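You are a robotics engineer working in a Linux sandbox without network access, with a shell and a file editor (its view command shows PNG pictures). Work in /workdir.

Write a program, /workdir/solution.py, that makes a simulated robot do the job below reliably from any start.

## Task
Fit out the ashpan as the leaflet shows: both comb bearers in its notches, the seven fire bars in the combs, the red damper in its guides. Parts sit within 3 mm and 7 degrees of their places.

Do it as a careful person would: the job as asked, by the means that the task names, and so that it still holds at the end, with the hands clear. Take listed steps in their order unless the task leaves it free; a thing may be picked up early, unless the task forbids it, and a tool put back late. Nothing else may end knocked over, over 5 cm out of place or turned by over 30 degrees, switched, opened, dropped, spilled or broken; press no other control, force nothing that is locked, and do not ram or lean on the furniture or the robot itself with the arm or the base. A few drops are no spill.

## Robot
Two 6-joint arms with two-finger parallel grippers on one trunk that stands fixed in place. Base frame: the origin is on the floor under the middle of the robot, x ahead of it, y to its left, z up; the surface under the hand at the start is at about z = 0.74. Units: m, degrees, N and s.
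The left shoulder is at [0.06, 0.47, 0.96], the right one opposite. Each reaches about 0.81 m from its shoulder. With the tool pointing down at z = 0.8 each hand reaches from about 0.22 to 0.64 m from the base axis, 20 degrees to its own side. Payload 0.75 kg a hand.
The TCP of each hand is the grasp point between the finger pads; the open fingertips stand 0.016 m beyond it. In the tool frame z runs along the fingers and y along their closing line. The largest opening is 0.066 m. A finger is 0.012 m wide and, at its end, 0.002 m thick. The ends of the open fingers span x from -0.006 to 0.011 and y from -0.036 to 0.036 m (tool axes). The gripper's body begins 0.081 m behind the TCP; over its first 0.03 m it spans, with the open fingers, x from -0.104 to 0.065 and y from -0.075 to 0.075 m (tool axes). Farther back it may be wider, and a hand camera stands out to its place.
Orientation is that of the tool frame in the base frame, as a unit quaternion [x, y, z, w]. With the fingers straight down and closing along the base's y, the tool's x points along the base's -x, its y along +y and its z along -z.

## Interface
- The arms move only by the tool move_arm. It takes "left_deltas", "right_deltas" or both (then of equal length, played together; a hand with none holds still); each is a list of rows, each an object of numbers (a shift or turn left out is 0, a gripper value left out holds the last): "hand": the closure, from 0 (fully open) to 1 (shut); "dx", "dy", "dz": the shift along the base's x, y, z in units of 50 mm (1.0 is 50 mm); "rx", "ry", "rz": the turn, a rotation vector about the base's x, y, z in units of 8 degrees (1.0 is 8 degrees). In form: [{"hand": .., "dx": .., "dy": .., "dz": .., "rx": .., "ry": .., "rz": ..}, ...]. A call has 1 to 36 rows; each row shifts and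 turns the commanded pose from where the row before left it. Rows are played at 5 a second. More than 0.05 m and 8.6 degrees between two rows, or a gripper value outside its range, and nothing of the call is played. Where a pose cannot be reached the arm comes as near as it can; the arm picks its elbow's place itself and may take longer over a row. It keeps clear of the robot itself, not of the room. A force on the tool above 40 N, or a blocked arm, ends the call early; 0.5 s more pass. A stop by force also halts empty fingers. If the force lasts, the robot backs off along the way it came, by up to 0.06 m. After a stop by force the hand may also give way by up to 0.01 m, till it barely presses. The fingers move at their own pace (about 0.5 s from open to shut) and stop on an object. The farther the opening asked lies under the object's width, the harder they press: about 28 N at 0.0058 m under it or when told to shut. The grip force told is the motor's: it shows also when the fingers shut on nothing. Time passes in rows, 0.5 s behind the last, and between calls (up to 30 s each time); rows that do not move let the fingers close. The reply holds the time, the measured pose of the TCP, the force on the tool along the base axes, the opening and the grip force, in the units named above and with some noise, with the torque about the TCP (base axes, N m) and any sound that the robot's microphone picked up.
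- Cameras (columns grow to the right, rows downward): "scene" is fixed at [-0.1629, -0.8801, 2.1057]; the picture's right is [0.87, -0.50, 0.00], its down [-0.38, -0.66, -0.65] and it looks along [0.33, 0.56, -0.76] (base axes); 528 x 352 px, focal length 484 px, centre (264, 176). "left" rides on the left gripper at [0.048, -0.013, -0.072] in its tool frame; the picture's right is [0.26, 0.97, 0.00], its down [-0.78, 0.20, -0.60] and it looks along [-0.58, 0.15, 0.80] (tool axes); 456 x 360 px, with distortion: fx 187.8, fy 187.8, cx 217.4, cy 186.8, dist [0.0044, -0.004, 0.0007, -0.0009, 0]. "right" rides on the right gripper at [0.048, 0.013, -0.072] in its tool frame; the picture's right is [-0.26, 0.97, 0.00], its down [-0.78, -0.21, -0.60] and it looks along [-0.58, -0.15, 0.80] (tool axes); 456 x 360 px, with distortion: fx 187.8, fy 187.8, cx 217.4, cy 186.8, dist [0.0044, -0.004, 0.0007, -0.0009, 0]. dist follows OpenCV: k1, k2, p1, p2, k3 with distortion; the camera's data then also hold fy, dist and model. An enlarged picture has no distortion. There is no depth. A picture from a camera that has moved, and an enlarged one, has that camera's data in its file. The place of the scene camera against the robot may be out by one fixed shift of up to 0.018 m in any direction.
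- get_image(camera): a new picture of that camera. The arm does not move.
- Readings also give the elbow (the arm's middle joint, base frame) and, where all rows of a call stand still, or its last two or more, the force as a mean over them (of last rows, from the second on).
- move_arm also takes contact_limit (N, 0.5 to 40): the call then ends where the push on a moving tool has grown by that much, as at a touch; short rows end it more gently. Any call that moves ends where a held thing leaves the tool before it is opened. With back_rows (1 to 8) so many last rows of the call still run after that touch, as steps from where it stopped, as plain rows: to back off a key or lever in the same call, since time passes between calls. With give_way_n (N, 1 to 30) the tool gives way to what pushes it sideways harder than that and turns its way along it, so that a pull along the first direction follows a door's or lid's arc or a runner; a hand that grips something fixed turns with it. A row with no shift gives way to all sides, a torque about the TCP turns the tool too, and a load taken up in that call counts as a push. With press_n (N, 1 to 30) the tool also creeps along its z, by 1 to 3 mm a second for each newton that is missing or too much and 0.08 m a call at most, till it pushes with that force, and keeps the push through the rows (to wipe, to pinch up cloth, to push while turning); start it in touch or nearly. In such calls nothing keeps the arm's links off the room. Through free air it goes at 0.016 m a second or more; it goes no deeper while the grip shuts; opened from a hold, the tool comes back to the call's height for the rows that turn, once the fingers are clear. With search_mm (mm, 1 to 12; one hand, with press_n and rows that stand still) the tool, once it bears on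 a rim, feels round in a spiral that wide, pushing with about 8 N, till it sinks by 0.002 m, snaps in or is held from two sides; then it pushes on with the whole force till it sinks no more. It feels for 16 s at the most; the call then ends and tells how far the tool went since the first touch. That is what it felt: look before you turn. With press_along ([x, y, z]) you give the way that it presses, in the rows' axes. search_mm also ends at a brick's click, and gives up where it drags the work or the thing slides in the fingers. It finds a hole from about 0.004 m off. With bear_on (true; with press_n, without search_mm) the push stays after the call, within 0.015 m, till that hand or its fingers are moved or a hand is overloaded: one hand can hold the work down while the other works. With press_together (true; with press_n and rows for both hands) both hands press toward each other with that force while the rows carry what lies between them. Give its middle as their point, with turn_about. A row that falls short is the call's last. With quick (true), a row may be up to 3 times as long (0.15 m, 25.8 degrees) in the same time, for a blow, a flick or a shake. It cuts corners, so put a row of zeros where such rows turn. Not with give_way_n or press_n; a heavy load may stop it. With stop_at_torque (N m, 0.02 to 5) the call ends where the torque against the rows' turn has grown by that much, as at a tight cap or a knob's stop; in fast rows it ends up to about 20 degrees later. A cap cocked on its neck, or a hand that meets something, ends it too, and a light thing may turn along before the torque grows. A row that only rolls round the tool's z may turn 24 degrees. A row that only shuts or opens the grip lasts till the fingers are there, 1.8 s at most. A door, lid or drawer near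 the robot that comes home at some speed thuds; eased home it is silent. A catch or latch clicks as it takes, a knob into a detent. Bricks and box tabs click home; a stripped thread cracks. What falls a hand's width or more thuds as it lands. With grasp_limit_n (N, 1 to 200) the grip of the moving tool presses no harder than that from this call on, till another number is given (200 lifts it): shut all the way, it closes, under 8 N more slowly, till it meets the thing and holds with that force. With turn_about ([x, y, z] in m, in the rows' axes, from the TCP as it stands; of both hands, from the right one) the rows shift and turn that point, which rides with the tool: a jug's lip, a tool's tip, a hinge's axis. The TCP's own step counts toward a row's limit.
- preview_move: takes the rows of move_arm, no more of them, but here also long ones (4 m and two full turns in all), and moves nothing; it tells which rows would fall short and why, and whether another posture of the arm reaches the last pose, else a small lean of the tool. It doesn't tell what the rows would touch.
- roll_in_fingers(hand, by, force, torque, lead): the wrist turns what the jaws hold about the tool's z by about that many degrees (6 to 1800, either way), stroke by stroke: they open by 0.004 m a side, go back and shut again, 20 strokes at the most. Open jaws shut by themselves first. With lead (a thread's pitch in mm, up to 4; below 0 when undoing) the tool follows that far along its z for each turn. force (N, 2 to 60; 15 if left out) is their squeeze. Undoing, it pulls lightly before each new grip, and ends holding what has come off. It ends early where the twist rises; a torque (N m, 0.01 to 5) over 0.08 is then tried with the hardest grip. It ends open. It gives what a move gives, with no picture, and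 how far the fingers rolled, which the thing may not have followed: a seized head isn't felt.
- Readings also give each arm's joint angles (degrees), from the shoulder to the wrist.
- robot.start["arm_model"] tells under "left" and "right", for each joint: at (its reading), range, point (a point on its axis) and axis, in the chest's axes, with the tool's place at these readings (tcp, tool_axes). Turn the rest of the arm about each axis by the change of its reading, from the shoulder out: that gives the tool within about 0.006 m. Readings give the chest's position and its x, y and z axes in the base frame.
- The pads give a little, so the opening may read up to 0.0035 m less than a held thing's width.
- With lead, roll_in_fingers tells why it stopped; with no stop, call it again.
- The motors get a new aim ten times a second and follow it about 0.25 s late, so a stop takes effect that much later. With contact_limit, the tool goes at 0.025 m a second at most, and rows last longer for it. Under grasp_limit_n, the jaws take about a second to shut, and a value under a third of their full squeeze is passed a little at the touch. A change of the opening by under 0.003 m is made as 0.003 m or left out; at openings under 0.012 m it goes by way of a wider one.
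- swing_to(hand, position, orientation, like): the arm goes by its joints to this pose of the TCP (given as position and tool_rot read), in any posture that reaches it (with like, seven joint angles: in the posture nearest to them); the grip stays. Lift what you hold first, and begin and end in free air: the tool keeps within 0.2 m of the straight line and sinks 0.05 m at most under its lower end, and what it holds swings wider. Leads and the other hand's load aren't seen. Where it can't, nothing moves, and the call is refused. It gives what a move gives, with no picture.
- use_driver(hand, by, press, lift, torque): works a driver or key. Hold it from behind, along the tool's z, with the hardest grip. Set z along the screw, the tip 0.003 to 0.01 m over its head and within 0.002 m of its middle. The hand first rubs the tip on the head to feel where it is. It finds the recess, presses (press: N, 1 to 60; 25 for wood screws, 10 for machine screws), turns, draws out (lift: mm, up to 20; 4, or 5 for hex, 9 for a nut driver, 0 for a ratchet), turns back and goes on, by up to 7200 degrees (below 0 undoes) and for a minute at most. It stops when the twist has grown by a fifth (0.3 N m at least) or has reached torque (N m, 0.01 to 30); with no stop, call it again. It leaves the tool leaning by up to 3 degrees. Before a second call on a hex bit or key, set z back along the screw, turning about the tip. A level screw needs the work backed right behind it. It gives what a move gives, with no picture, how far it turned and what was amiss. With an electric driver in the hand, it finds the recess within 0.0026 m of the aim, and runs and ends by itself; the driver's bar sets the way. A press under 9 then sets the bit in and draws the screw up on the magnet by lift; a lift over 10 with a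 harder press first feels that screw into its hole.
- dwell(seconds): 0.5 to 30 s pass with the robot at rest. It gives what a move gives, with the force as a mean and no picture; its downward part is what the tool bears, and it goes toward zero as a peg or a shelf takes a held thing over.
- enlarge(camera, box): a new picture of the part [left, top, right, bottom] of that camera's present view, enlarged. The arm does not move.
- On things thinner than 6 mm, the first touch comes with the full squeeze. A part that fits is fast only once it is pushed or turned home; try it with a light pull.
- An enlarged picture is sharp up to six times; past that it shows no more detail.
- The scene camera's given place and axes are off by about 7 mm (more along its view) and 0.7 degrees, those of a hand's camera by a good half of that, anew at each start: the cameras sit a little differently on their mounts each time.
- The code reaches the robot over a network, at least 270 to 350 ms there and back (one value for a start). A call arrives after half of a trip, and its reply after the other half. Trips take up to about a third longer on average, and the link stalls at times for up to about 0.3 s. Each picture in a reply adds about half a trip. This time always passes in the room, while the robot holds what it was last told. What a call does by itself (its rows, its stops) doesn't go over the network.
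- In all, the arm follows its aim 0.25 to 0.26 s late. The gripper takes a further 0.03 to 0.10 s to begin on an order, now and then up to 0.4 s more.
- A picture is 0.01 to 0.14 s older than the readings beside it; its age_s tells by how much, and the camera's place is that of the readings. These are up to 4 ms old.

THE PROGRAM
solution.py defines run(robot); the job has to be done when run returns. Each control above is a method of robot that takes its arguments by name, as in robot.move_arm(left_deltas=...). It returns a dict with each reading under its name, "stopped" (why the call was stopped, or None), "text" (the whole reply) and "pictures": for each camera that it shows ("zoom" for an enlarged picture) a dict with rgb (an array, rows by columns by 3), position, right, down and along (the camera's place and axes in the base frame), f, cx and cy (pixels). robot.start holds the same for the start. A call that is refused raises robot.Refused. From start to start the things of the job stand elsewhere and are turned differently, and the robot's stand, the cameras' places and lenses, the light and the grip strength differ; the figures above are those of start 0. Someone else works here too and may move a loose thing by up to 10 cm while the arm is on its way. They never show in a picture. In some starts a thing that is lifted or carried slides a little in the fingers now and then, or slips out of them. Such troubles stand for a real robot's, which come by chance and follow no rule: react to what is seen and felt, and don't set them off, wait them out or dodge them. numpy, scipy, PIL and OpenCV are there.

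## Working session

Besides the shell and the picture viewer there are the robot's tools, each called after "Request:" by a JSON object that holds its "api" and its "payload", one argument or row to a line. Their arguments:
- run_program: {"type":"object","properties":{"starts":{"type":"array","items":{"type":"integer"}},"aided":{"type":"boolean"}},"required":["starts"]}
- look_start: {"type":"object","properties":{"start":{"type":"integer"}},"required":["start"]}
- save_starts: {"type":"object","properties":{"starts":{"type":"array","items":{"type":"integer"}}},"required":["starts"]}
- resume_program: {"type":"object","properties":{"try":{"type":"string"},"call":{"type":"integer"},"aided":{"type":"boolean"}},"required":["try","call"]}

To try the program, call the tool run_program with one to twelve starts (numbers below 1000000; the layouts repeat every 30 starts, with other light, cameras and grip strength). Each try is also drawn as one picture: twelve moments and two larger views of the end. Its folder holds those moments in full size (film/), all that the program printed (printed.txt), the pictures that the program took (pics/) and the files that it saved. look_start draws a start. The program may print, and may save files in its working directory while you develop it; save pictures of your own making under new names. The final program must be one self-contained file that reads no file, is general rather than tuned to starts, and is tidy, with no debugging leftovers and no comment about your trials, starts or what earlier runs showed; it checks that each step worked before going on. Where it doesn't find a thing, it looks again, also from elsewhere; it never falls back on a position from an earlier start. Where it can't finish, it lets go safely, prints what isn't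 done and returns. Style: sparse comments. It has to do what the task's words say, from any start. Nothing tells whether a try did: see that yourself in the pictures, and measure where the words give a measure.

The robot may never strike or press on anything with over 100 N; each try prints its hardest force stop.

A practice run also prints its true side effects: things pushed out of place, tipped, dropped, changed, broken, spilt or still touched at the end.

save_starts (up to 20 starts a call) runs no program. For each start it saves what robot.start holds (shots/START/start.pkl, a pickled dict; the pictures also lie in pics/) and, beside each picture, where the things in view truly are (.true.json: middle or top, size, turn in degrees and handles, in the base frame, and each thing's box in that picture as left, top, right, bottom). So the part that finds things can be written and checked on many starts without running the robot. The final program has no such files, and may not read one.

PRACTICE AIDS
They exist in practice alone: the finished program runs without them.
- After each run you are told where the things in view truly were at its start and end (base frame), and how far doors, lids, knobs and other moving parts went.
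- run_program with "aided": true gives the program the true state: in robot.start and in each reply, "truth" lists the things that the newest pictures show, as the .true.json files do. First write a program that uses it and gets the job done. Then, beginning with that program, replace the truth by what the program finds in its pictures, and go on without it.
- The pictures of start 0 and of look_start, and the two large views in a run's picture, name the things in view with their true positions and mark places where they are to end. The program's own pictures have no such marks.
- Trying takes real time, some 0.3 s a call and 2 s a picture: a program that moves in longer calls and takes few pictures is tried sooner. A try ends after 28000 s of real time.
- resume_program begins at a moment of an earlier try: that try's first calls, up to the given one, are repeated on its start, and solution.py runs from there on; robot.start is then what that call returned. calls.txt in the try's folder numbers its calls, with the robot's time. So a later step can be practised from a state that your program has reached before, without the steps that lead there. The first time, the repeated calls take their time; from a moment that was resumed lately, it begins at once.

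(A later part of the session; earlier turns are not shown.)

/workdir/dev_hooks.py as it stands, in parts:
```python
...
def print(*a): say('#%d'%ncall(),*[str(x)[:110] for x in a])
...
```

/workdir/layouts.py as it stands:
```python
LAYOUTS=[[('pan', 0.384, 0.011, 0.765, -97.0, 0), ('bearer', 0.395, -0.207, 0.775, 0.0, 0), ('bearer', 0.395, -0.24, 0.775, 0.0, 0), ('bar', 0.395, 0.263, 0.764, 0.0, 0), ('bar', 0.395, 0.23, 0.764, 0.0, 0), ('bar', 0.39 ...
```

```bash
cd /workdir; cat lib/f_find.py lib/h_scout.py; cat dev_hooks.py state.py t_plan.py dev_truth.py ex.sh mk.sh
```

```text
# ---------------------------------------------------------------- finding things

# How things rest when level: roll about the long axis in degrees, and height of the lowest point over the table in mm.
RESTS = {'pan': [(0, 0)], 'rack': [(0, 0)], 'bar': [(0, 0), (0, 10), (0, 10), (82, 0), (82, 28), (0, 34)],
         'bearer': [(0, 0), (0, 22), (90, 0), (90, 28)], 'damper': [(0, 8), (0, 8), (90, 0), (90, 8)]}
FIXTURES = 'pan', 'rack'
COARSE, FINE = 2.2, 1.1
TOLL = {'pan': 0, 'rack': 0.2, 'bar': 0.2, 'bearer': 0.08, 'damper': 0.15}
MOST_ROLL = {'pan': 0, 'rack': 0, 'bar': 180, 'bearer': 115, 'damper': 115}


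def poses(shifts, turns):
    T = np.tile(np.eye(4), (len(shifts), 1, 1))
    T[:, :3, :3], T[:, :3, 3] = turns, shifts
    return T


class Sketch:
    """A coarse model, quick to try at many poses: points on edges, past their ends, and inside for the colour."""

    def __init__(self, kind):
        shape, self.layer, self.toll = SHAPES[kind], 12 + list(SHAPES).index(kind), TOLL[kind]
        convex = np.flatnonzero(shape.convex)
        keep = convex[np.argsort(shape.rank[convex])[:240 if kind in FIXTURES else 120]]
        points, steps = shape.points[keep], shape.steps[keep] * len(convex) / len(keep)
        eyes = 10 * unit(np.array(list(itertools.product(range(-4, 5), repeat=3))) + (0.03, 0.02, 0.01))
        visible = np.array([shape.cast(eye, points - eye) > 1 - 4e-5 for eye in eyes])
        level = np.abs(unit(steps))[:, :2 if kind in FIXTURES else 1].max(1) > 0.999
        self.lines = np.c_[points, steps][level]
        ends = level & (np.abs(points[:, 0]) > shape.high[0] - 0.02) & (kind not in FIXTURES)
        inside = RANDOM.uniform(shape.low, shape.high, (3000, 3))
        inside = inside[shape.distance(inside) < 0][:30]
        order = RANDOM.permutation(len(points) + ends.sum() + len(inside))
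        past = points[ends] + np.sign(points[ends]) * (0.024, 0, 0)
        self.points = np.vstack([points, past, inside])[order].astype(np.float32)
        self.steps = np.vstack([steps, steps[ends], 0 * inside])[order].astype(np.float32)
        self.sign = np.r_[np.ones(len(points)), np.full(len(past), -1.5), np.ones(len(inside))][order]
        self.inner = order >= len(points) + len(past)
        self.visible = np.c_[visible, visible[:, ends], np.ones((len(eyes), len(inside)), bool)][:, order]
        corners = np.vstack(shape.pieces)
        self.corners = corners[ConvexHull(corners).vertices]


SKETCHES = {kind: Sketch(kind) for kind in SHAPES}


class Clues:
    """What one picture offers to a search: straight segments, and odds for edges of each direction and for colours."""

    def __init__(self, picture):
        self.picture = picture
        self.begin([])
        gx, gy = (cv2.Sobel(picture.log(), -1, *order) / 8 for order in ((1, 0), (0, 1)))
        distances = [self.distance_to_edges(gx, gy, k * np.pi / 12) for k in range(12)]
        colours = self.colour_odds()
        self.odds = {}
        for blur in (COARSE, FINE):
            odds = np.array([self.edge_odds(d, blur * picture.zoom ** 0.7) for d in distances] + colours)
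            self.odds[blur] = (40 * odds[:, ::int(blur), ::int(blur)]).astype(np.int8)
        grey = picture.log().mean(2), picture.log()[..., 0] - picture.log()[..., 1] + 4
        found = [cv2.createLineSegmentDetector().detect(np.clip((g - 3.2) * 100, 0, 255).astype(np.uint8))[0] for g in grey]
        ends = np.vstack([np.zeros((0, 1, 4))] + [f for f in found if f is not None]).reshape(-1, 2, 2) + 0.5
        self.segments = ends[np.linalg.norm(ends[:, 1] - ends[:, 0], axis=1) > 12]

    @staticmethod
    def distance_to_edges(gx, gy, angle):
        c, s = np.cos(angle), np.sin(angle)
        y, x = np.mgrid[-3:4, -3:4]
        kernel = np.exp(-0.5 * ((c * x + s * y) / 0.4) ** 2 - 0.5 * ((c * y - s * x) / 1.5) ** 2)
        across, along = (np.linalg.norm(cv2.filter2D(g.astype(np.float32), -1, kernel / kernel.sum()), axis=2)
                         for g in (c * gx + s * gy, c * gy - s * gx))
        ridge = across >= cv2.dilate(across, ((np.abs(c * y - s * x) < 0.5) & (np.hypot(x, y) < 1.5)).astype(np.uint8))
        edge = ridge & (across > 0.025) & (across > 3 * along)
        return cv2.distanceTransform((~edge).astype(np.uint8), cv2.DIST_L2, 3)

    def edge_odds(self, distance, blur):
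        """How much a pixel speaks for a model edge; in clutter, where anything would match, little."""
        near = np.exp(-0.5 * (distance / blur) ** 2)
        return np.log(0.3 + 0.7 * near / np.maximum(cv2.blur(near, (25 * self.picture.zoom,) * 2), 0.15))

    def colour_odds(self):
        """Colours count against the bare table, which takes out the camera's cast."""
        picture = self.picture
        tone = cv2.blur(picture.log(), (2, 2)) @ np.array([[1, 1, 1 / 3], [0, -1, 1 / 3], [-1, 0, 1 / 3]])
        spots = apply(invert(self.camera), np.mgrid[0.24:0.6:0.01, -0.21:0.55:0.01, TABLE:TABLE + 0.5].reshape(3, -1).T)
        u, v = picture.project(spots[picture.shows(spots)]).astype(int).T
        if len(u) < 30:
            return [np.zeros(picture.free.shape)] * len(SHAPES)
        woody = tone[v, u] @ (3, -4, 1)
        yellow, red, light = (tone - np.median(tone[v, u][woody >= np.percentile(woody, 80)], 0)).transpose(2, 0, 1)
        fits = {'pan': (yellow < -0.1) & (light < 0), 'rack': (yellow > -0.05) & (light < -0.15),
                'bar': (yellow < -0.05) & (light < 0.05) & (light > -1.5), 'damper': red > 0.1,
                'bearer': ((np.abs(yellow) > 0.04) | (np.abs(light) > 0.25)) & (red < 0.2)}
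        return [np.where(fits[kind], 0.1 if kind == 'bearer' else 0.4, -1.5) for kind in SHAPES]

    def begin(self, things):
        """Take the camera's place as it is now believed, and note what the known things cover."""
        picture = self.picture
        self.camera = picture.arm.pose_at(picture.q) @ picture.arm.camera.local
        self.depth = np.where(picture.free, 9, 0).astype(np.float16)
        self.depth[[0, 1, 2, -3, -2, -1]] = self.depth[:, [0, 1, 2, -3, -2, -1]] = 0
        self.explained = (~picture.free).astype(np.uint8)
        for thing in things:
            self.cover(thing)

    def rays(self, pixels):
        flat = (pixels - self.picture.centre) / self.picture.f
        return np.concatenate([flat, np.ones_like(flat[..., :1])], -1)

    def cover(self, thing):
        T = invert(thing.pose()) @ self.camera
        grid = np.mgrid[1:self.picture.size[0]:2, 1:self.picture.size[1]:2].T
        depth = thing.shape.cast(T[:3, 3], self.rays(grid).reshape(-1, 3) @ T[:3, :3].T).reshape(grid.shape[:2])
        depth = cv2.erode(np.kron(depth, np.ones((2, 2))).astype(np.float32), np.ones((3, 3), np.uint8))
        self.depth = np.minimum(self.depth, depth - 4 * MM).astype(np.float16)
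        points = apply(invert(T), Edges(self.picture, invert(T), [(thing.shape, np.eye(4))], []).points)
        for u in self.picture.project(points).astype(int).tolist():
            cv2.circle(self.explained, u, 1 + self.picture.zoom, 1, -1)

    def leads(self):
        """For each segment: the eye, the rays through both ends, and how much of it is not yet explained."""
        t = np.linspace(0.05, 0.95, 10)[:, None, None]
        u = np.clip((self.segments[:, 0] * t + self.segments[:, 1] * (1 - t)).astype(int), 0, self.picture.size - 1)
        fresh = 1 - self.explained[u[..., 1], u[..., 0]].mean(0)
        rays = self.rays(self.segments) @ self.camera[:3, :3].T
        weight = np.linalg.norm(self.segments[:, 1] - self.segments[:, 0], axis=1) * fresh * (fresh > 0.3)
        return np.c_[np.tile(self.camera[:3, 3], (len(rays), 1)), rays.reshape(-1, 6), weight]

    def score(self, sketch, T, blur, count=None):
        """The evidence for each pose, over the pixels of edge that the model shows there."""
        out, picture, inner = np.zeros(len(T)), self.picture, sketch.inner[:count]
        V = (invert(self.camera) @ T).astype(np.float32)
        near = (V[:, 2, 3] < 0.55) & (np.abs(V[:, :2, 3]) < V[:, 2:3, 3] * 1.25 + 0.1).all(1)
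        R, shift = V[near, :3, :3], V[near, :3, 3:]
        P, D = R @ sketch.points[:count].T + shift, R @ sketch.steps[:count].T
        z = np.maximum(P[:, 2], 0.01)
        x, y = P[:, 0] / z, P[:, 1] / z
        dx, dy = D[:, 0] - x * D[:, 2], D[:, 1] - y * D[:, 2]
        u = np.clip(x * picture.f + picture.centre[0], 0, picture.size[0] - 1).astype(int)
        v = np.clip(y * picture.f + picture.centre[1], 0, picture.size[1] - 1).astype(int)
        eye = -R.transpose(0, 2, 1) @ P
        eye = np.rint(4 * eye / np.abs(eye).max(1, keepdims=True) + 4).astype(int)
        shown = sketch.visible[eye[:, 0] * 81 + eye[:, 1] * 9 + eye[:, 2], np.arange(len(inner))] & (self.depth[v, u] > z)
        length = (np.hypot(dx, dy) + 8 * MM * inner) / np.maximum(z, 0.15) * picture.f * shown * (z > 0.03)
        layer = np.where(inner, sketch.layer, np.rint(np.arctan2(dx, -dy) / np.pi * 12).astype(int) % 12)
        gain = self.odds[blur][layer, v // int(blur), u // int(blur)] * sketch.sign[:count] / 40
        gain = np.where(((self.explained[v, u] > 0) & ~inner) | (sketch.sign[:count] < 0), np.minimum(gain, 0), gain)
        out[near] = (length * (gain - sketch.toll * (sketch.sign[:count] > 0))).sum(1)
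        return out


class Finder:
    """Looks for things of a kind anywhere on the table, in several pictures at once."""

    def __init__(self, pictures, known):
        for picture in pictures:
            picture.clues = picture.clues or Clues(picture)
            picture.clues.begin(known)
        self.clues = [picture.clues for picture in pictures]

    def add(self, thing):
        for clues in self.clues:
            clues.cover(thing)

    def evidence(self, kind, T, blur=FINE, count=None):
        return sum(clues.score(SKETCHES[kind], T, blur, count) for clues in self.clues)

    def guesses(self, kind, n, askew):
        """Poses that lay a long edge of the model along a segment; askew, the thing may lie anyhow."""
        sketch, leads = SKETCHES[kind], np.vstack([clues.leads() for clues in self.clues])
        leads = leads[(leads[:, [5, 8]] < -0.2).all(1) & (leads[:, 9] > 0)]
        if not len(leads):
            return np.zeros((0, 4, 4))
        lead, line = RANDOM.choice(leads, n, p=leads[:, 9] / leads[:, 9].sum()), RANDOM.choice(sketch.lines, n)
        odd = RANDOM.random((3, n)) < np.array([[0.2 + 0.7 * askew], [0.6 * askew], [0.5 * askew]]) * (kind not in FIXTURES)
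        roll, level = RANDOM.choice(RESTS[kind], n).T
        level = np.where(odd[0], RANDOM.uniform(0, 65, n), level) * MM
        roll = np.where(odd[1], RANDOM.uniform(0, MOST_ROLL[kind], n), roll) * DEG * RANDOM.choice((-1, 1), n)
        rest = Rotation.from_euler('zx', np.c_[np.arctan2(line[:, 4], line[:, 3]) + RANDOM.choice((0, np.pi), n), roll])
        corners, point = rest.as_matrix() @ sketch.corners.T, rest.apply(line[:, :3])
        low, high = corners.min(2), corners.max(2)
        height = TABLE + level + point[:, 2] - low[:, 2]
        a, b = (lead[:, :3] + ray * ((h - lead[:, 2]) / ray[:, 2])[:, None]
                for ray, h in ((lead[:, 3:6], height), (lead[:, 6:9], height + odd[2] * RANDOM.normal(0, 0.02, n))))
        slack, way = high[:, 0] - low[:, 0] - np.linalg.norm(b - a, axis=1), unit(b - a)
        point[:, 0] = low[:, 0] + slack * np.clip(RANDOM.uniform(-0.6, 1.6, n), 0, 1)
        turn = Rotation.from_euler('yz', np.c_[-np.arcsin(way[:, 2]), np.arctan2(way[:, 1], way[:, 0])])
        T = poses(a - turn.apply(point), (turn * rest).as_matrix())
        return T[(slack > -0.02) & self.on_table(kind, T)]

    @staticmethod
    def on_table(kind, T):
        lowest = (T[:, 2, :3] @ SKETCHES[kind].corners.T).min(1) + T[:, 2, 3] - TABLE
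        return (T[:, 0, 3] > 0.15) & (T[:, 0, 3] < 0.8) & (np.abs(T[:, 1, 3]) < 0.7) & (lowest > -0.004) & (lowest < 0.075)

    def candidates(self, kind, askew, extra=()):
        """The best poses, far enough apart, each improved by random steps; best first."""
        T = self.guesses(kind, 20000, askew)
        T = T[np.argsort(-self.evidence(kind, T, COARSE, 40))[:1200]]
        T = T[np.argsort(-self.evidence(kind, T, COARSE))]
        picked = list(extra)
        for U in T:
            if len(picked) < 24 + len(extra) and all(np.linalg.norm((U - V)[:3, 3]) > 0.008 or
                                                     np.abs(np.abs(U) - np.abs(V)).max() > 0.3 for V in picked):
                picked.append(U)
        T, fixture = np.array(picked).reshape(-1, 4, 4), kind in FIXTURES
        sigma = np.r_[spread((3, 3, 3 * (askew or not fixture)), np.array([1.5 if fixture else 8, 1.5, 1.5]) * askew), 1.5 * DEG]
        for blur in 6 * [COARSE] + 4 * [FINE] if len(T) else ():
            steps = RANDOM.normal(size=(24 * len(T), 7)) * sigma * (RANDOM.random((24 * len(T), 7)) < 0.5) * blur / 2.5
            steps[::24] = 0
            old, wobble = np.repeat(T, 24, 0), Rotation.from_rotvec(steps[:, 3:6]).as_matrix()
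            tries = poses(old[:, :3, 3] + steps[:, :3], Rotation.from_euler('z', steps[:, 6:]).as_matrix() @ old[:, :3, :3] @ wobble)
            merit = self.evidence(kind, tries, blur) - 1e4 * ~(fixture | self.on_table(kind, tries))
            T = tries[merit.reshape(-1, 24).argmax(1) + 24 * np.arange(len(T))]
        return T[np.argsort(-self.evidence(kind, T))]


# ---------------------------------------------------------------- taking stock

HOME = np.array([10, -5, 105, 0, 75, 0]) * DEG
HALF_TURN = pose(turn=(0, 0, np.pi))
# Views of the left part of the table, mirrored for the narrower right part: spot (x, y), distance, yaw and lean.
SURVEY = [(0.27, 0.33, 0.27, 90, 15), (0.44, 0.39, 0.3, 100, 15), (0.44, 0.2, 0.28, 100, 15), (0.44, 0.02, 0.33, 95, 20),
          (0.34, 0.1, 0.3, -10, 0), (0.54, 0.1, 0.33, -10, -25), (0.55, 0.33, 0.28, 0, -15), (0.26, 0.35, 0.3, -10, 20),
          (0.44, 0.26, 0.28, -85, 0), (0.44, 0.04, 0.31, -85, -15)]


def upright(T, z):
    return pose((T[0, 3], T[1, 3], z), (0, 0, np.arctan2(T[1, 0], T[0, 0])))


def same_place(A, B, distance):
    return np.linalg.norm((A - B)[:3, 3]) < distance and abs(A[:3, 0] @ B[:3, 0]) > 0.98 and A[:3, 2] @ B[:3, 2] > 0.95


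class Scout:
    """Looks round with the hand cameras, and keeps the list of things true."""

    def __init__(self, rig):
        self.rig = rig
        rig.things = [Thing(rig.belief, kind) for kind in ['pan'] + 2 * ['rack'] + 2 * ['bearer'] + 7 * ['bar'] + ['damper']]
        self.pan = rig.things[0]
        self.seats = leaflet_order(self.pan)

    def look(self, arm, spot=None):
        """A picture, enlarged round the spot if there is one; everything known that it shows is measured."""
        picture = self.rig.snap(arm, spot)
        self.rig.study(picture, self.rig.known())
        return picture

    def park(self, arm):
        if np.abs(arm.joints.q - HOME * arm.mirror).max() > 5 * DEG:
            self.rig.go(arm, HOME * arm.mirror)

    def visit(self, arm, postures):
< truncated lines 258-411 >
...ture in pictures:
            picture.clues = None

    def review(self, pictures, things):
        """Give up the places that these pictures speak against."""
        for thing in things:
            refuted = support(pictures, thing, 200) < ENOUGH[thing.kind] - 0.03
            if not self.rig.holder(thing) and (refuted or thing.parent is self.pan and not self.pan.known):
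                thing.known = False


def support(pictures, thing, least):
    """How well the pictures bear out a thing; not a number where they show too few of its edge points."""
    values, counts = np.array([p.support.get(thing, (0, 0)) for p in pictures] + [(0, 0)]).T
    return values @ counts / counts.sum() if counts.sum() >= least else np.nan

import builtins, time, resource
Job.MOST_SETBACKS=12
VERB=open('verbose.txt','w')
def say(*a):
    builtins.print(*a); builtins.print('!!',*a,file=VERB,flush=True)
def note(*a,**k): builtins.print(*a,file=VERB,flush=True)
STATE={'job':None}
def ncall(): return len(STATE['job'].rig.robot.log)-1
def print(*a): say('#%d'%ncall(),*[str(x)[:110] for x in a])
def draw(pic,rig,scale=1.3):
    im=cv2.resize((pic.rgb*np.where(pic.free,1,.75)[:,:,None]).astype(np.uint8),None,fx=scale,fy=scale,interpolation=cv2.INTER_CUBIC)
    now,pic.arm.joints.q=pic.arm.joints.q,pic.q
    for t in rig.things:
        if t.known:
            e=rig.edges(pic,t); col=(0,255,0) if pic.support.get(t,(0,))[0]>=ENOUGH[t.kind] else (255,0,255)
            for u in pic.project(apply(invert(pic.arm.camera.pose())@t.pose(),e.points))*scale: im[int(u[1]),int(u[0])]=col
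    pic.arm.joints.q=now
    return im
def name_of(t): return t.kind[:3]+str(STATE['job'].rig.things.index(t))
def hook(cls,name,after,before=None):
    f=getattr(cls,name)
    def g(self,*a,**k):
        if before: before(self,*a,**k)
        out=f(self,*a,**k)
        if after: after(self,out,*a,**k)
        return out
    setattr(cls,name,g)
hook(Job,'__init__',lambda j,o,r: STATE.update(job=j))
def keep(pic,rig):
    NOTES.append(('look',pic.n,cv2.imencode('.jpg',draw(pic,rig)[:,:,::-1],[1,90])[1].tobytes(),[(t.kind,t.pose(),t.known) for t in rig.things]))
hook(Rig,'snap',lambda r,pic,*a: setattr(pic,'n',ncall()))
def held_note(tag):
    for h in STATE['job'].rig.arms:
        if h.held:
            g=h.grip.tilted(0)
            note('      held %s'%tag,step_between(np.eye(4),invert(g.pinch)@g.local@h.held.local@g.pinch)/spread(1,1),'doubt',h.held.doubt(h.tool)/spread(1,1))
def after_look(sc,pic,arm,*a,**k):
    if sc.rig.known(): keep(pic,sc.rig)
    note('  #%d look'%pic.n,arm.side[0]+'z'*(pic.zoom-1),' '.join('%s:%.2f'%(name_of(t),s[0]) for t,s in pic.support.items()))
hook(Scout,'look',after_look)
def rpy(T): return Rotation.from_matrix(T[:3,:3]).as_euler('xyz',degrees=True).round()
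def after_adopt(sc,new,finder,kinds,least,*a):
    for t in new: note('  adopt',least,name_of(t),(t.middle()/MM).round(),rpy(t.pose()))
hook(Scout,'adopt',after_adopt)
def after_search(sc,o,pics,*a):
    note('  searched; missing',[t.kind for t in sc.missing()],'cpu %.0f'%time.process_time(),'mem',resource.getrusage(0).ru_maxrss//1000)
    for p in pics[1:24:2]: keep(p,sc.rig)
hook(Scout,'search',after_search)
def before_review(sc,pics,things):
    note('  review',' '.join('%s:%.2f'%(name_of(t),support(pics,t,200)) for t in things))
hook(Scout,'review',None,before_review)
def after_reach(rig,o,arm,goal,*a,**k):
    r=rig.robot.log[-1][2]; note('  #%d reach'%ncall(),arm.side[0],'z %.1f'%((goal[2,3]-TABLE)/MM),'miss',step_between(goal,arm.tool.pose())[:3]/MM,'F',np.array(r[arm.side+'_contact_force']),'gap %.1f'%(arm.gap/MM))
hook(Rig,'reach',after_reach)
def after_gap(rig,out,arm,gap):
    r=rig.robot.log[-1][2]; note('  #%d gap'%ncall(),arm.side[0],'%.1f -> %.1f'%(gap/MM,arm.gap/MM),r[arm.side+'_grasp_force'],'t',r['time'])
hook(Rig,'set_gap',after_gap)
def gname(g):
    k,face,o,l,y=g.recipe; t=np.degrees(np.arcsin((invert(g.tilted(0).pinch)@g.pinch)[2,1]))
    return 'r%.0f%s o%.0f l%.0f'%(g.roll/DEG,"'"*face.cost,o,l)+(' t%.0f'%t if abs(t)>1 else '')
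hook(Handler,'take',None,lambda h,arm,part,grip,gap: note('TAKE #%d'%ncall(),name_of(part),arm.side,gname(grip),'gap %.0f'%(gap/MM),(part.middle()/MM).round(),rpy(part.pose())))
def seat_err(p,seat): return min((step_between(np.eye(4),invert(seat.pan.pose()@l@pose(p.shape.middle))@p.pose()@pose(p.shape.middle))/spread(1,1) for l in seat.locals),key=lambda v:np.abs(v[3:]).sum())
def before_put(h,arm,seat,local): STATE['put']=arm.held,seat; note('PUT #%d'%ncall(),seat.name,arm.side)
def after_put(h,out,arm,seat,local):
    p=STATE.pop('put')[0]; note('  SEATED',seat.name,seat_err(p,seat),'doubt',p.doubt(seat.pan)/spread(1,1))
hook(Handler,'put',after_put,before_put)
def after_load(h,o,arm,*a):
    held_note('')
    if 'put' in STATE: note('      to seat',seat_err(*STATE['put']))
hook(Handler,'check_load',after_load)
hook(Handler,'find_swing',lambda h,o,arm,pics: note('      swing found',[round(p.support.get(arm.held,(0,))[0],2) for p in pics]))
for nm in ('pass_on','set_down','lay_down','back_off'):
    hook(Handler,nm,None,lambda h,arm,*a,nm=nm: (nm!='back_off' or STATE['job'].spot is not None) and (STATE.pop('put',None),note(nm.upper(),'#%d'%ncall(),arm.side)))
hook(Scout,'watch',lambda sc,o,arm,T,shape: note('  watch',o and (unit(apply(T,shape.middle)-arm.camera.pose()[:3,3])@T[:3,:3],round(np.linalg.norm(apply(T,shape.middle)-arm.camera.pose()[:3,3]),2))))
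def after_finish(job,o):
    for seat in job.scout.seats:
        e=[seat_err(p,seat) for p in job.rig.known() if p.kind==seat.kind]
        if e: note('FINAL',seat.name,min(e,key=lambda v:np.abs(v[:3]).sum()))
    note('cpu %.0f'%time.process_time(),'mem',resource.getrusage(0).ru_maxrss//1000)
hook(Job,'finish',after_finish)
hook(Handler,'pull_pan',lambda h,o,arm,grip,goal: note('  pulled; off goal',step_between(goal,h.pan.pose())/spread(1,1)),
     lambda h,arm,grip,goal: say('PULL #%d'%ncall(),arm.side,gname(grip),(step_between(h.pan.pose(),goal)/spread(1,1))[[0,1,5]]))
hook(Handler,'drag',None,lambda h,arm,part,touch,shift: say('DRAG #%d'%ncall(),name_of(part),arm.side,(part.middle()/MM).round(),rpy(part.pose()),'at',(apply(touch,TIP)/MM).round(),'by',(shift/MM).round()))
hook(Job,'take_stock',lambda j,o: note('  stock',' '.join('%s %s %s'%(name_of(t),(t.middle()/MM).round(),rpy(t.pose())) for t in j.rig.known() if j.spot is not None and not j.seated(t) and np.linalg.norm((t.middle()-j.spot)[:2])<.1)))
import os,re
START=int((re.findall(r'start(\d+)',os.getcwd()) or [-1])[-1]); note('cwd',os.getcwd())
if 100<=START<400:
    Job.MOST_SETBACKS=12
    DICE=np.random.default_rng(START); DROPPED=[]
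    def sabotage(h,o,arm,part,grip,gap):
        if part not in DROPPED and len(DROPPED)<5 and part.middle()[2]<TABLE+.12 and DICE.random()<{'bar':.5,'bearer':.7,'damper':1}[part.kind] and (part.kind!='bar' or len(DROPPED)<4):
            DROPPED.append(part); T=arm.tool.pose()
            off=np.r_[DICE.normal(size=2)*(4,3.5)*MM,-DICE.uniform(0,.015)]; turn=DICE.normal(size=3)*(4,5,1.5)*DEG
            say('DROP #%d'%ncall(),name_of(part),(off/MM).round(),(turn/DEG).round())
            h.rig.reach(arm,pose(T[:3,3]+off,turn)@pose(-T[:3,3])@T)
            h.rig.play(arm,[{'hand':1-(arm.gap+.008)/WIDEST},{},{},{},{'hand':1},{},{}])
    hook(Handler,'take',sabotage)
if 500<=START<600:
    Job.MOST_SETBACKS=12
    DICE=np.random.default_rng(START); WHEN={'pan':int(DICE.choice([10,10,9,7,4,1])),'bar':None}
    def ghost(job,thing,lo):
        for _ in range(300):
            d=unit(np.r_[DICE.normal(size=2),0])*DICE.uniform(lo,.1); c=thing.middle(); yaw=DICE.normal()*10*DEG
            T=pose(c+d,(0,0,yaw))@pose(-c)@thing.pose()
            if job.rig.apart(thing,T,.01)>.004 and job.rig.open_room([(thing.shape,raised(T,.01))])>0 and job.rig.on_table(thing.shape,T):
                thing.local=T; return say('GHOST #%d'%ncall(),name_of(thing),(d/MM).round(),round(yaw/DEG))
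        say('no ghost move for',name_of(thing))
    def before_fetch(job,seat):
        if WHEN['pan']==len(job.open_seats()): WHEN['pan']=None; ghost(job,job.scout.pan,.008)
        if WHEN['bar'] is None:
            WHEN['bar']=1
            for t in job.rig.known():
                if t.kind=='bar' and t.middle()[2]<TABLE+.018: ghost(job,t,.008)
    hook(Job,'fetch',None,before_fetch)
hook(Finder,'evidence',lambda f,o,kind,T,*a: kind=='pan' and len(T)==2 and len(f.clues)>2 and note('  ways',o.round()))
"""state.py RUN CALL... : replay a run with its own program, export the belief just before these calls"""
import sys,os,pickle,types,numpy as np,cv2,tempfile
def export(job):
    B=job.rig.belief; idx={id(f):i for i,f in enumerate(B.frames)}
    return dict(P=B.P.copy(),frames=[(None if f.local is None else f.local.copy(),idx.get(id(f.parent)),getattr(f,'known',None),getattr(f,'offset',None),getattr(f,'q',None)) for f in B.frames],
      backdrop=list(job.rig.backdrop),spot=job.spot,arms=[(a.gap,idx.get(id(a.held)),a.held and tuple(tuple(v) if isinstance(v,tuple) else v for v in a.grip.recipe),a.lag.gain.copy(),a.bias.copy()) for a in job.rig.arms],start=job.rig.robot.start)
def load(run,call,S):
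    d=pickle.load(open(f'/workdir/st/{run}_{call}.pkl','rb'))
    class R: start=d['start']
    job=S.Job(R); B=job.rig.belief; B.P=d['P']
    for f,(local,parent,known,offset,q) in zip(B.frames,d['frames']):
        f.local,f.parent=local,None if parent is None else B.frames[parent]
        if known is not None: f.known=known
        if offset is not None: f.offset,f.q=offset,q
    job.rig.backdrop,job.spot=d['backdrop'],d['spot']
    for a,(gap,held,recipe,gain,bias) in zip(job.rig.arms,d['arms']):
        a.gap,a.lag.gain,a.bias=gap,gain,bias
        if held is not None: a.held=B.frames[held]; a.grip=S.Grip(recipe[0],S.Face(*recipe[1]),*recipe[2:]).moved(S.invert(a.held.local))
    return job
if __name__=='__main__':
    run,calls=sys.argv[1],[int(c) for c in sys.argv[2:]]
    src=open(f'/workdir/runs/{run}/solution.py').read().split('\nimport pickle, time, traceback')[0]
    d=f'/tmp/replay/{run}'; os.makedirs(d,exist_ok=True); os.chdir(d)
    S=types.ModuleType('S'); exec(src,S.__dict__); S.NOTES=[]; S.keep=lambda *a:None
    np.set_printoptions(precision=2,suppress=True,linewidth=200)
    log,_=pickle.load(open(f'/workdir/runs/{run}/log.pkl','rb'))
    def picture(p,i,c):
        return {**p,'rgb':cv2.imdecode(np.frombuffer(p['rgb'],np.uint8),1)}
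    class Done(BaseException): pass
    class Seq:
        class Refused(Exception): pass
        start=log[0][2]; i=0
        @property
        def log(s): return log[:s.i+1]
        def __getattr__(s,name):
            def call(**k):
                s.i+=1
                if s.i in calls: pickle.dump(export(job),open(f'/workdir/st/{run}_{s.i}.pkl','wb')); print('saved',s.i,flush=True)
                if s.i>=max(calls): raise Done
                n,_,r=log[s.i]; assert n==name,(s.i,n,name)
                if isinstance(r,tuple): raise s.Refused(r[1])
                return {**r,'pictures':{c:picture(p,s.i,c) for c,p in r['pictures'].items()}} if r.get('pictures') else r
            return call
    job=S.Job(Seq())
    try: job.work(); job.finish()
    except Done: pass
from sol import *
from layouts import LAYOUTS
exec(open('dev_truth.py').read())
import pickle,time,sys
np.set_printoptions(precision=2,suppress=True,linewidth=200)
def gname(g):
    k,face,o,l,y=g.recipe; t=np.degrees(np.arcsin((invert(g.tilted(0).pinch)@g.pinch)[2,1]))
    return 'r%.0f%s o%.0f l%.0f'%(g.roll/DEG,"'"*face.cost,o,l)+(' t%.0f'%t if abs(t)>1 else '')
def make(L):
    class R: start=pickle.load(open(f'shots/{L}/start.pkl','rb'))
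    job=Job(R); seed(job,L)
    for a in job.rig.arms: a.joints.q=HOME*a.mirror
    return job
if __name__=='__main__':
  for L in (eval(sys.argv[1])):
    job=make(L); t0=time.time(); out=[]; pl=job.planner
    p=pl.pull(job.scout.seats)
    if p:
        out.append('PULL %s %s sw%d %s %.0fs'%(p[0].side[0],gname(p[1]),p[1].recipe[1].swivel,(step_between(pl.pan.pose(),p[2])/spread(1,1))[[0,1,5]],time.time()-t0)); pl.pan.local=p[2]
    for seat in job.scout.seats:
        spare=[p for p in job.rig.known() if p.kind==seat.kind and not job.seated(p)]
        for part in pl.rank(spare,[s for s in job.open_seats() if s.kind==seat.kind]):
            plan=pl.pick(part,pl.puts(seat))
            if plan: break
        if not plan:
            t1=time.time(); r=pl.rescue(part,pl.puts(seat))
            if r:
                out.append('DRAG %s at %s by %s %.0fs'%(r[0].side[0],apply(r[1],TIP)/MM,r[2]/MM,time.time()-t1)); part.local=pose(r[2])@part.local; plan=pl.pick(part,pl.puts(seat))
        if plan:
            arm,grip,gap=plan; s='%s %s g%.0f'%(arm.side[0],gname(grip),(gap-grip.width)/MM); grip=grip.tilted(0)
            while pl.put(arm,grip,seat)[1] is None:
                T=pl.depot(arm,grip,part,pl.puts(seat))
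                if T is not None:
                    part.reset(None,T,np.zeros(6)); arm,grip,gap=pl.pick(part,pl.puts(seat)); s+=' -table(%.2f %.2f)-> %s %s'%(*T[:2,3],arm.side[0],gname(grip)); grip=grip.tilted(0); continue
                grip=pl.relay(arm,grip,part.kind,pl.puts(seat))[1]; arm=job.rig.other(arm); s+=' => '+gname(grip)
            out.append(s)
        else: out.append('FAIL %s picks %d puts %d'%(part.pose()[:2,3],len(pl.picks(part)),len(pl.puts(seat))))
        part.reset(job.scout.pan,seat.locals[0],np.zeros(6))
    print(L,'%.0fs'%(time.time()-t0),' | '.join(out).replace('r0 ','').replace(' g12',''),flush=True)

def true_poses(layout):
    out=[]
    for k,x,y,z,yaw,tilt in LAYOUTS[layout]:
        h={'pan':-25,'bar':14,'bearer':12.5,'damper':34}[k]
        T=pose((x,y,z),(0,0,yaw*DEG))
        if tilt>60: T=T@pose(turn=(82*DEG*{18:1,25:-1}[layout],0,0))
        out.append((k,T@pose((0,.0035*(k=='pan'),h*MM))))
    d=[l for l in LAYOUTS[layout] if l[0]=='damper'][0]
    out+=[('rack',pose((d[1],d[2]+.066+dy,TABLE))) for dy in (0,.404)]
    return out
def seed(job,layout):
    todo=list(job.rig.things)
    for k,T in true_poses(layout):
        t=[t for t in todo if t.kind==k][0]; todo.remove(t)
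        t.reset(None,T,spread((1.5,1.5,.3),(.2,.2,1)) if k in('pan','rack') else spread((1.5,1.5,.5),(3,2,1))); t.known=True
    job.rig.backdrop=[]
    for t in job.rig.things:
        P=apply(t.pose(),t.shape.cloud); job.rig.backdrop.append((P[:,1].max(),P[:,1].min(),P[:,0].max()))
#!/bin/bash
# ex.sh RUN FROM TO : verbose lines between call numbers, compact
python - "$@" <<'P'
import sys,re
run,a,b=sys.argv[1],int(sys.argv[2]),int(sys.argv[3]); n=0; full=len(sys.argv)>4
for l in open(f'/workdir/runs/{run}/verbose.txt'):
    m=re.search(r'#(\d+)',l)
    if m: n=int(m.group(1))
    if a<=n<=b and (full or (' look ' not in l and 'held off' not in l)): print(re.sub(r' +',' ',l.rstrip())[:200])
P
#!/bin/bash
# mk.sh [extra files] : builds sol.py (library only) and solution.py
cd /workdir; cat lib/[a-z]_*.py > sol.py; cat sol.py "$@" > solution.py
```

```bash
cd /workdir; sed -n 30,210p lib/h_scout.py
```

```text
    def look(self, arm, spot=None):
        """A picture, enlarged round the spot if there is one; everything known that it shows is measured."""
        picture = self.rig.snap(arm, spot)
        self.rig.study(picture, self.rig.known())
        return picture

    def park(self, arm):
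        if np.abs(arm.joints.q - HOME * arm.mirror).max() > 5 * DEG:
            self.rig.go(arm, HOME * arm.mirror)

    def visit(self, arm, postures):
        """Go to the first of the postures that has room; tells whether there was one."""
        for q in postures:
            path = self.rig.route(arm, q) if arm.allows(q) and self.rig.room(arm, q) > 0.022 else None
            if path is not None:
                with contextlib.suppress(OutOfReach):
                    self.rig.follow(arm, path)
                    return True
        return False

    def tour(self, arm, views):
        """Pictures from those of the views (spot, distance, yaw, lean) that the arm can get to."""
        rig, pictures = self.rig, []
        self.park(rig.other(arm))
        if arm.held is None and arm.gap < 0.06:
            rig.set_gap(arm, WIDEST)
        for spot, distance, yaw, lean in views:
            angles = (yaw, lean), (yaw, lean + 20), (yaw, lean - 15), (yaw, lean + 40), (yaw / 2, -25), (yaw / 3, -40)
            if self.visit(arm, [viewpoint(arm, spot, distance, a * arm.sign * DEG, b * DEG) for a, b in angles]):
                pictures += [self.look(arm), self.look(arm, spot)]
        return pictures

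    def survey(self, twist=0):
        return [picture for arm in self.rig.arms[::-1] for picture in self.tour(arm, [
            (np.array([x, y * max(arm.sign, -0.8), TABLE + 0.03]), distance, yaw + twist, lean) for x, y, distance, yaw, lean in SURVEY])]

    def circle(self, spot, distance):
        """Pictures of a spot from several sides."""
        views = [(spot, distance, yaw, lean) for yaw, lean in ((-75, -25), (-15, -20), (80, 20))]
        return [picture for arm in self.rig.arms for picture in self.tour(arm, views)]

    def watch(self, arm, T, shape):
        """Bring the idle arm's camera to where it sees the side of a part at the pose T; None where it can't."""
        rig, points, options = self.rig, apply(T, shape.cloud[::4]), []
        blockers = [(s, invert(B)) for s, B in rig.other(arm).solids() + [self.pan.solid()]]
        for yaw, lean, distance in itertools.product(range(-120, 121, 20), (-45, -30, -15), (0.25, 0.32)):
            q = viewpoint(arm, points.mean(0), distance, yaw * DEG, lean * DEG)
            if arm.allows(q, 2 * DEG):
                eye = (arm.pose_at(q) @ arm.camera.local)[:3, 3]
                hidden = np.any([s.cast(apply(B, eye), (points - eye) @ B[:3, :3].T) < 1 for s, B in blockers], 0).mean()
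                sight = unit(points.mean(0) - eye)
                options.append(((sight @ T[:3, 0]) ** 2 + 2 * (sight[2] + 0.6) ** 2 + 1.5 * hidden + 2 * distance, q))
        return arm if self.visit(arm, [q for _, q in sorted(options, key=lambda option: option[0])[:40]]) else None

    def sightings(self, pictures):
        """What looks like the pan in single pictures: (merit, picture, pose)."""
        out = []
        for picture in pictures[::2]:
            finder = Finder([picture], [])
            found = finder.candidates('pan', askew=True)[:4]
            out += [(merit, picture, T) for merit, T in zip(finder.evidence('pan', found), found) if merit > 250]
        return sorted(out, key=lambda sighting: -sighting[0])

    def calibrate(self, pictures):
        """Find the pan as the place on which most pictures agree, and set both arms right by it."""
        def agreeing(T):
            return list({p: (merit, p, U) for merit, p, U in sightings[::-1] if same_place(T, U, 0.045)}.values())[::-1]

        sightings = self.sightings(pictures)
        votes = max((agreeing(T) for _, _, T in sightings), key=lambda group: sum(s[0] for s in group), default=[])
        if len(votes) < 2:
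            raise Setback('the ashpan is not in sight')
        first = max(votes, key=lambda s: s[0])[2]
        close = self.circle(np.mean([T[:3, 3] for _, _, T in votes], 0) + (0, 0, 0.03), 0.28)
        sightings += self.sightings(close)
        sightings.sort(key=lambda sighting: -sighting[0])
        votes = sorted(agreeing(first), key=lambda s: -s[0])
        if any(sum(p.arm is arm for _, p, _ in votes) < 2 for arm in self.rig.arms):
            raise Setback('the ashpan was not seen well enough')
        self.pan.reset(None, upright(first, TABLE), spread((40, 40, 0.3), (0.1, 0.1, 8)))
        self.pan.known = True
        for _, picture, T in votes:
            T = T if T[:3, 0] @ first[:3, 0] > 0 else T @ HALF_TURN
            self.rig.study(picture, [self.pan], invert(picture.clues.camera) @ T)
        ways = np.array([self.pan.pose(), self.pan.pose() @ HALF_TURN])
        way = ways[Finder(pictures + close, []).evidence('pan', ways).argmax()]
        self.pan.reset(None, upright(way, TABLE), spread((4, 4, 0.3), (0.1, 0.1, 2)))
        for picture in close + pictures:
            self.rig.study(picture, [self.pan])
        self.rig.note_room(self.pan)
        return pictures + close

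    def missing(self, kind=None):
        return [thing for thing in self.rig.things if not thing.known and kind in (None, thing.kind)]

    def likely(self, kind):
        """Poses worth trying: where a thing was last, a part in a seat or a rack's slot, a rack under a part."""
        def in_slots(part):
            return [pose((0, y * MM, IN_RACK[part] * MM)) for y in RACK_SLOTS]

        last = [thing.pose() for thing in self.missing(kind) if thing.pose()[2, 3] > 0.5]
        if kind == 'rack':
            return last + [upright(t.pose() @ invert(T), TABLE) for t in self.rig.known() if t.kind in ('bar', 'bearer')
                           and abs(t.pose()[2, 3] - TABLE - IN_RACK[t.kind] * MM) < 5 * MM for T in in_slots(t.kind)]
        return (last + [self.pan.pose() @ seat.locals[0] for seat in self.seats if seat.kind == kind]
                + [t.pose() @ T for t in self.rig.known() if t.kind == 'rack' and kind != 'pan' for T in in_slots(kind)])

    def in_pan(self, part):
        return self.pan.known and (np.abs(apply(invert(self.pan.pose()), part.middle())) < (0.085, 0.1, 0.1)).all()

    def settle(self, thing):
        """Whether a thing is in a seat. There it lies flat, and only the seat's play is left to be measured."""
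        for seat in self.seats:
            if seat.holds(thing):
                local = min(seat.locals, key=lambda local: np.abs(self.pan.pose() @ local - thing.pose()).sum())
                thing.reset(self.pan, local, spread((1, 1, 0.5), (0.25, 0.5, 0.5)))
                return True
        return False

    def adopt(self, finder, kinds, least, refuted):
        """Give the best places that the finder offers to the missing things of these kinds."""
        options = [(kind, askew, finder.candidates(kind, askew, () if askew else self.likely(kind)))
                   for kind in kinds if self.missing(kind) for askew in ((False,) if kind in FIXTURES else (False, True))]
        for kind, _, found in options:
            if kind == 'pan':
                # Both ways round look much alike, so a pan that was moved is taken to face as before.
                turned = found[:, :3, 0] @ self.pan.pose()[:3, 0] < 0
                found[turned] = found[turned] @ HALF_TURN
        new = []
        while True:
            offers = [(merit * (0.8 if askew else 1), kind, askew, T) for kind, askew, found in options if self.missing(kind)
                      for merit, T in zip(finder.evidence(kind, found), found) if merit > least]
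            for merit, kind, askew, T in sorted(offers, key=lambda offer: -offer[0]):
                around = [t.solid() for t in self.rig.known() if kind not in FIXTURES or t.kind in FIXTURES]
                if (clearance([(SHAPES[kind], T)], around, 0) > -2.5 * MM
                        and not any(kind == k and same_place(T, U, 0.012) for k, U in refuted)):
                    break
            else:
                return new
            thing = self.missing(kind)[0]
            thing.reset(None, T, spread((2, 2, 0.3), (0.1, 0.1, 1)) if kind in FIXTURES else spread(2, (5 if askew else 2, 1, 1)))
            thing.known = True
            self.settle(thing)
            finder.add(thing)
            new.append(thing)

    def search(self, pictures, steps):
        """Find the missing things, the plainest first."""
        refuted = []
        for least in steps:
            if self.missing():
                finder = Finder(pictures, [t for t in self.rig.known() if not self.rig.holder(t)])
                new = [thing for kinds in (['pan'], ['bar', 'bearer', 'damper'], ['rack'])
                       for thing in self.adopt(finder, kinds, least, refuted)]
                for picture in pictures:
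                    self.rig.study(picture, new)
                self.review(pictures, new)
                for thing in new:
                    if not thing.known:
                        refuted.append((thing.kind, thing.pose()))
                        continue
                    self.rig.note_room(thing)
                    if thing.kind not in FIXTURES and self.in_pan(thing):
                        thing.attach(self.pan)
        for picture in pictures:
            picture.clues = None

    def review(self, pictures, things):
        """Give up the places that these pictures speak against."""
        for thing in things:
            refuted = support(pictures, thing, 200) < ENOUGH[thing.kind] - 0.03
            if not self.rig.holder(thing) and (refuted or thing.parent is self.pan and not self.pan.known):
                thing.known = False


def support(pictures, thing, least):
    """How well the pictures bear out a thing; not a number where they show too few of its edge points."""
    values, counts = np.array([p.support.get(thing, (0, 0)) for p in pictures] + [(0, 0)]).T
    return values @ counts / counts.sum() if counts.sum() >= least else np.nan
```

```bash
cd /workdir; ls runs | tail -10; cat runs/028_start490848/printed.txt | head -50; python3 - <<'P'
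from layouts import LAYOUTS
import numpy as np
for L in range(30):
    p=[l for l in LAYOUTS[L] if l[0]=='pan'][0]; d=[l for l in LAYOUTS[L] if l[0]=='damper'][0]
    print(L,np.round(p[1:],3),'rack',round(d[1],3),round(d[2]+.066,3),round(d[2]+.47,3))
P
```

```text
027_start528
027_start535
028_start103148
028_start223775
028_start309572
028_start490848
028_start503411
028_start58221
028_start706094
028_start916653
PULL #77 left r0 o-48 l28 [-43.  12.  24.]
#81 Looking again: a pan is not where it was expected
#120 Looking again: no hand reaches the place of comb bearer 2
#132 Looking again: no hand reaches the place of comb bearer 2
#143 Looking again: no hand reaches the place of comb bearer 2
#154 Looking again: no hand reaches the place of comb bearer 2
#165 Looking again: no hand reaches the place of comb bearer 2
#176 Looking again: no hand reaches the place of comb bearer 2
#187 Looking again: no hand reaches the place of comb bearer 2
#198 Looking again: no hand reaches the place of comb bearer 2
#209 Looking again: no hand reaches the place of comb bearer 2
#220 Looking again: no hand reaches the place of comb bearer 2
#231 Looking again: no hand reaches the place of comb bearer 2
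#232 Not done: comb bearer 2, fire bar 1, fire bar 2, fire bar 3, fire bar 4, fire bar 5, fire bar 6, fire bar 7, d
0 [ 3.84e-01  1.10e-02  7.65e-01 -9.70e+01  0.00e+00] rack 0.395 -0.207 0.197
1 [ 3.60e-01  2.80e-02  7.65e-01 -8.30e+01  0.00e+00] rack 0.345 -0.157 0.247
2 [ 4.86e-01  3.00e-03  7.65e-01 -8.40e+01  0.00e+00] rack 0.495 -0.207 0.197
3 [ 4.74e-01  4.50e-02  7.65e-01 -1.72e+02  0.00e+00] rack 0.445 -0.157 0.247
4 [ 0.451 -0.061  0.765  5.     0.   ] rack 0.445 -0.257 0.147
5 [ 3.45e-01  3.00e-03  7.65e-01 -7.00e+00  0.00e+00] rack 0.345 -0.207 0.197
6 [ 4.33e-01  4.70e-02  7.65e-01 -1.01e+02  0.00e+00] rack 0.395 -0.157 0.247
7 [ 3.80e-01 -1.10e-02  7.65e-01 -1.71e+02  0.00e+00] rack 0.395 -0.207 0.197
8 [5.56e-01 3.60e-02 7.65e-01 6.80e+01 0.00e+00] rack 0.445 -0.157 0.247
9 [ 4.30e-01  4.10e-02  7.65e-01 -1.02e+02  0.00e+00] rack 0.395 -0.157 0.247
10 [0.309 0.053 0.765 5.    0.   ] rack 0.345 -0.157 0.247
11 [ 5.01e-01  4.30e-02  7.65e-01 -7.90e+01  0.00e+00] rack 0.445 -0.157 0.247
12 [ 3.58e-01 -7.00e-03  7.65e-01 -8.00e+01  0.00e+00] rack 0.395 -0.207 0.197
13 [ 4.89e-01 -5.00e-03  7.65e-01  2.10e+01  0.00e+00] rack 0.395 -0.207 0.197
14 [4.58e-01 9.00e-03 7.65e-01 1.02e+02 0.00e+00] rack 0.395 -0.207 0.197
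15 [ 4.49e-01  8.20e-02  7.65e-01 -1.16e+02  0.00e+00] rack 0.345 -0.107 0.297
16 [ 3.85e-01 -2.00e-03  7.65e-01 -6.00e+00  0.00e+00] rack 0.395 -0.207 0.197
17 [ 4.77e-01  1.30e-02  7.65e-01 -8.30e+01  0.00e+00] rack 0.445 -0.207 0.197
18 [ 0.576 -0.008  0.765  5.     0.   ] rack 0.445 -0.207 0.197
19 [   0.431    0.102    0.765 -100.       0.   ] rack 0.395 -0.107 0.297
20 [ 4.18e-01  3.80e-02  7.65e-01 -7.30e+01  0.00e+00] rack 0.445 -0.157 0.247
21 [ 4.54e-01  4.70e-02  7.65e-01 -1.02e+02  0.00e+00] rack 0.445 -0.157 0.247
22 [ 3.96e-01  6.80e-02  7.65e-01 -9.10e+01  0.00e+00] rack 0.345 -0.157 0.247
23 [ 3.87e-01 -8.00e-03  7.65e-01 -7.70e+01  0.00e+00] rack 0.395 -0.207 0.197
24 [3.94e-01 9.50e-02 7.65e-01 1.73e+02 0.00e+00] rack 0.345 -0.107 0.297
25 [ 4.12e-01 -1.00e-03  7.65e-01  9.60e+01  0.00e+00] rack 0.395 -0.207 0.197
26 [ 4.14e-01 -1.50e-02  7.65e-01 -9.50e+01  0.00e+00] rack 0.395 -0.207 0.197
27 [ 4.94e-01 -5.30e-02  7.65e-01  8.30e+01  0.00e+00] rack 0.395 -0.257 0.147
28 [ 4.34e-01 -2.30e-02  7.65e-01 -9.00e+01  0.00e+00] rack 0.445 -0.257 0.147
29 [ 4.38e-01  5.60e-02  7.65e-01 -8.30e+01  0.00e+00] rack 0.445 -0.157 0.247
```

```bash
cd /workdir; ./ex.sh 028_start490848 75 125 | cut -c1-220 | head -70; ls runs/028_start490848; (time python3 state.py 028_start490848 78 93 121) 2>&1 | tail -8
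```

```text
 ways [30157. 19684.]
 adopt 1500 bea3 [ 445. -240. 775.] [ 0. 0. -180.]
 adopt 1500 bea4 [ 445. -207. 774.] [0. 0. 0.]
 adopt 1500 bar5 [377. 294. 743.] [-82. 0. -1.]
 adopt 1500 bar6 [ 445. -142. 764.] [0. 0. 0.]
 adopt 1500 bar7 [ 445. -174. 764.] [ 0. -0. -0.]
 adopt 1500 bar8 [444. 131. 764.] [ 0. 0. -0.]
 adopt 1500 bar9 [444. 164. 764.] [0. 0. 0.]
 adopt 1500 bar10 [445. 197. 765.] [ 0. 0. -180.]
 adopt 1500 bar11 [445. 230. 764.] [ 0. 0. -0.]
 adopt 1500 dam12 [ 445. -273. 781.] [ 0. 0. -0.]
 adopt 1500 rac1 [445. 198. 754.] [0. 0. 0.]
 adopt 1500 rac2 [ 445. -208. 754.] [ 0. 0. -180.]
 review bea3:0.65 bea4:0.65 bar5:0.84 bar6:0.83 bar7:0.81 bar8:0.87 bar9:0.87 bar10:0.80 bar11:0.82 dam12:0.64 rac1:0.53 rac2:0.48
 searched; missing [] cpu 74 mem 475
 stock pan0 [575. -8. 765.] [-0. 0. 5.]
!! PULL #77 left r0 o-48 l28 [-43. 12. 24.]
 #79 gap l 30.0 -> 30.0 0.0 t 152.8
!! #81 Looking again: a pan is not where it was expected
BACK_OFF #81 left
BACK_OFF #81 right
 #82 gap l 66.0 -> 65.9 0.1 t 159.1
 review pan0:0.09 bea3:nan bea4:nan bar5:nan bar6:0.91 bar7:0.89 bar8:0.91 bar9:0.89 bar10:nan bar11:nan dam12:nan
 adopt 1500 pan0 [638. -53. 765.] [0. 0. 5.]
 review pan0:0.81
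 searched; missing [] cpu 90 mem 475
 stock pan0 [638. -53. 765.] [0. 0. 5.]
TAKE #95 bea3 right r0 o-21 l28 gap 20 [ 444. -241. 775.] [ -0. 0. -180.]
 #96 gap r 30.0 -> 30.0 0.0 t 197.6
 #99 gap r 20.0 -> 19.9 0.0 t 205.4
 #100 reach r z 64.5 miss [-0.98 -1.44 -2.8 ] F [0.6 1.1 1. ] gap 19.9
 #101 reach r z 64.5 miss [ 0.07 -0.26 -0.69] F [ 1. 0.4 -1.6] gap 19.9
 #102 reach r z 44.5 miss [0.54 0.23 0.89] F [0.7 0.3 0.7] gap 19.9
 #103 gap r 0.0 -> 7.8 27.2 t 211.7
 #104 reach r z 105.5 miss [-1.29 -2.23 -2.44] F [ 0. 0.3 -4.5] gap 7.8
 held [ 1.05 0.06 -0.6 -0.49 -0.75 -0.03] doubt [0.18 0.16 0.34 0.33 0.34 0.14]
PUT #105 comb bearer 1 right
 watch (array([-0.37, 0.7 , -0.62]), np.float64(0.32))
 held [ 1.07 0. -0.81 -0.25 -0.6 -0.08] doubt [0.15 0.13 0.22 0.25 0.14 0.1 ]
 to seat [-0.81 0.33 51.62 0.27 0.48 -0.27]
 #110 reach r z 65.5 miss [ 0.21 -0.36 0.94] F [-0.1 -0.1 -0.7] gap 7.8
 held [ 1.24 -0.01 -0.81 -0.07 -0.6 -0.08] doubt [0.15 0.12 0.21 0.25 0.15 0.1 ]
 to seat [ 0.12 0.55 13.73 0.55 0.39 -0.1 ]
 #113 reach r z 53.5 miss [0.83 0.56 3.15] F [-1.6 -1.8 -1.4] gap 7.8
 held [ 1.12 0.02 -0.81 -0.03 -0.63 -0.03] doubt [0.15 0.12 0.21 0.25 0.16 0.09]
 to seat [-1.13 -0.38 4.17 -0.09 0.41 0.02]
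 #116 gap r 13.8 -> 13.9 0.1 t 230.2
 #117 reach r z 116.8 miss [-0.45 -0.64 -3.06] F [ 0. 0. -1.6] gap 13.9
 #118 gap r 40.0 -> 39.9 0.0 t 233.6
 SEATED comb bearer 1 [-0.49 -0.12 0.61 0.31 0.19 0.13] doubt [0.15 0.17 0.2 0.34 0.13 0.1 ]
!! #120 Looking again: no hand reaches the place of comb bearer 2
BACK_OFF #120 left
BACK_OFF #120 right
calls.txt
film
film.png
log.pkl
pics
printed.txt
solution.py
verbose.txt
#81 Looking again: a pan is not where it was expected
saved 93
#120 Looking again: no hand reaches the place of comb bearer 2
saved 121

real	1m31.220s
user	1m37.197s
sys	0m1.455s
```

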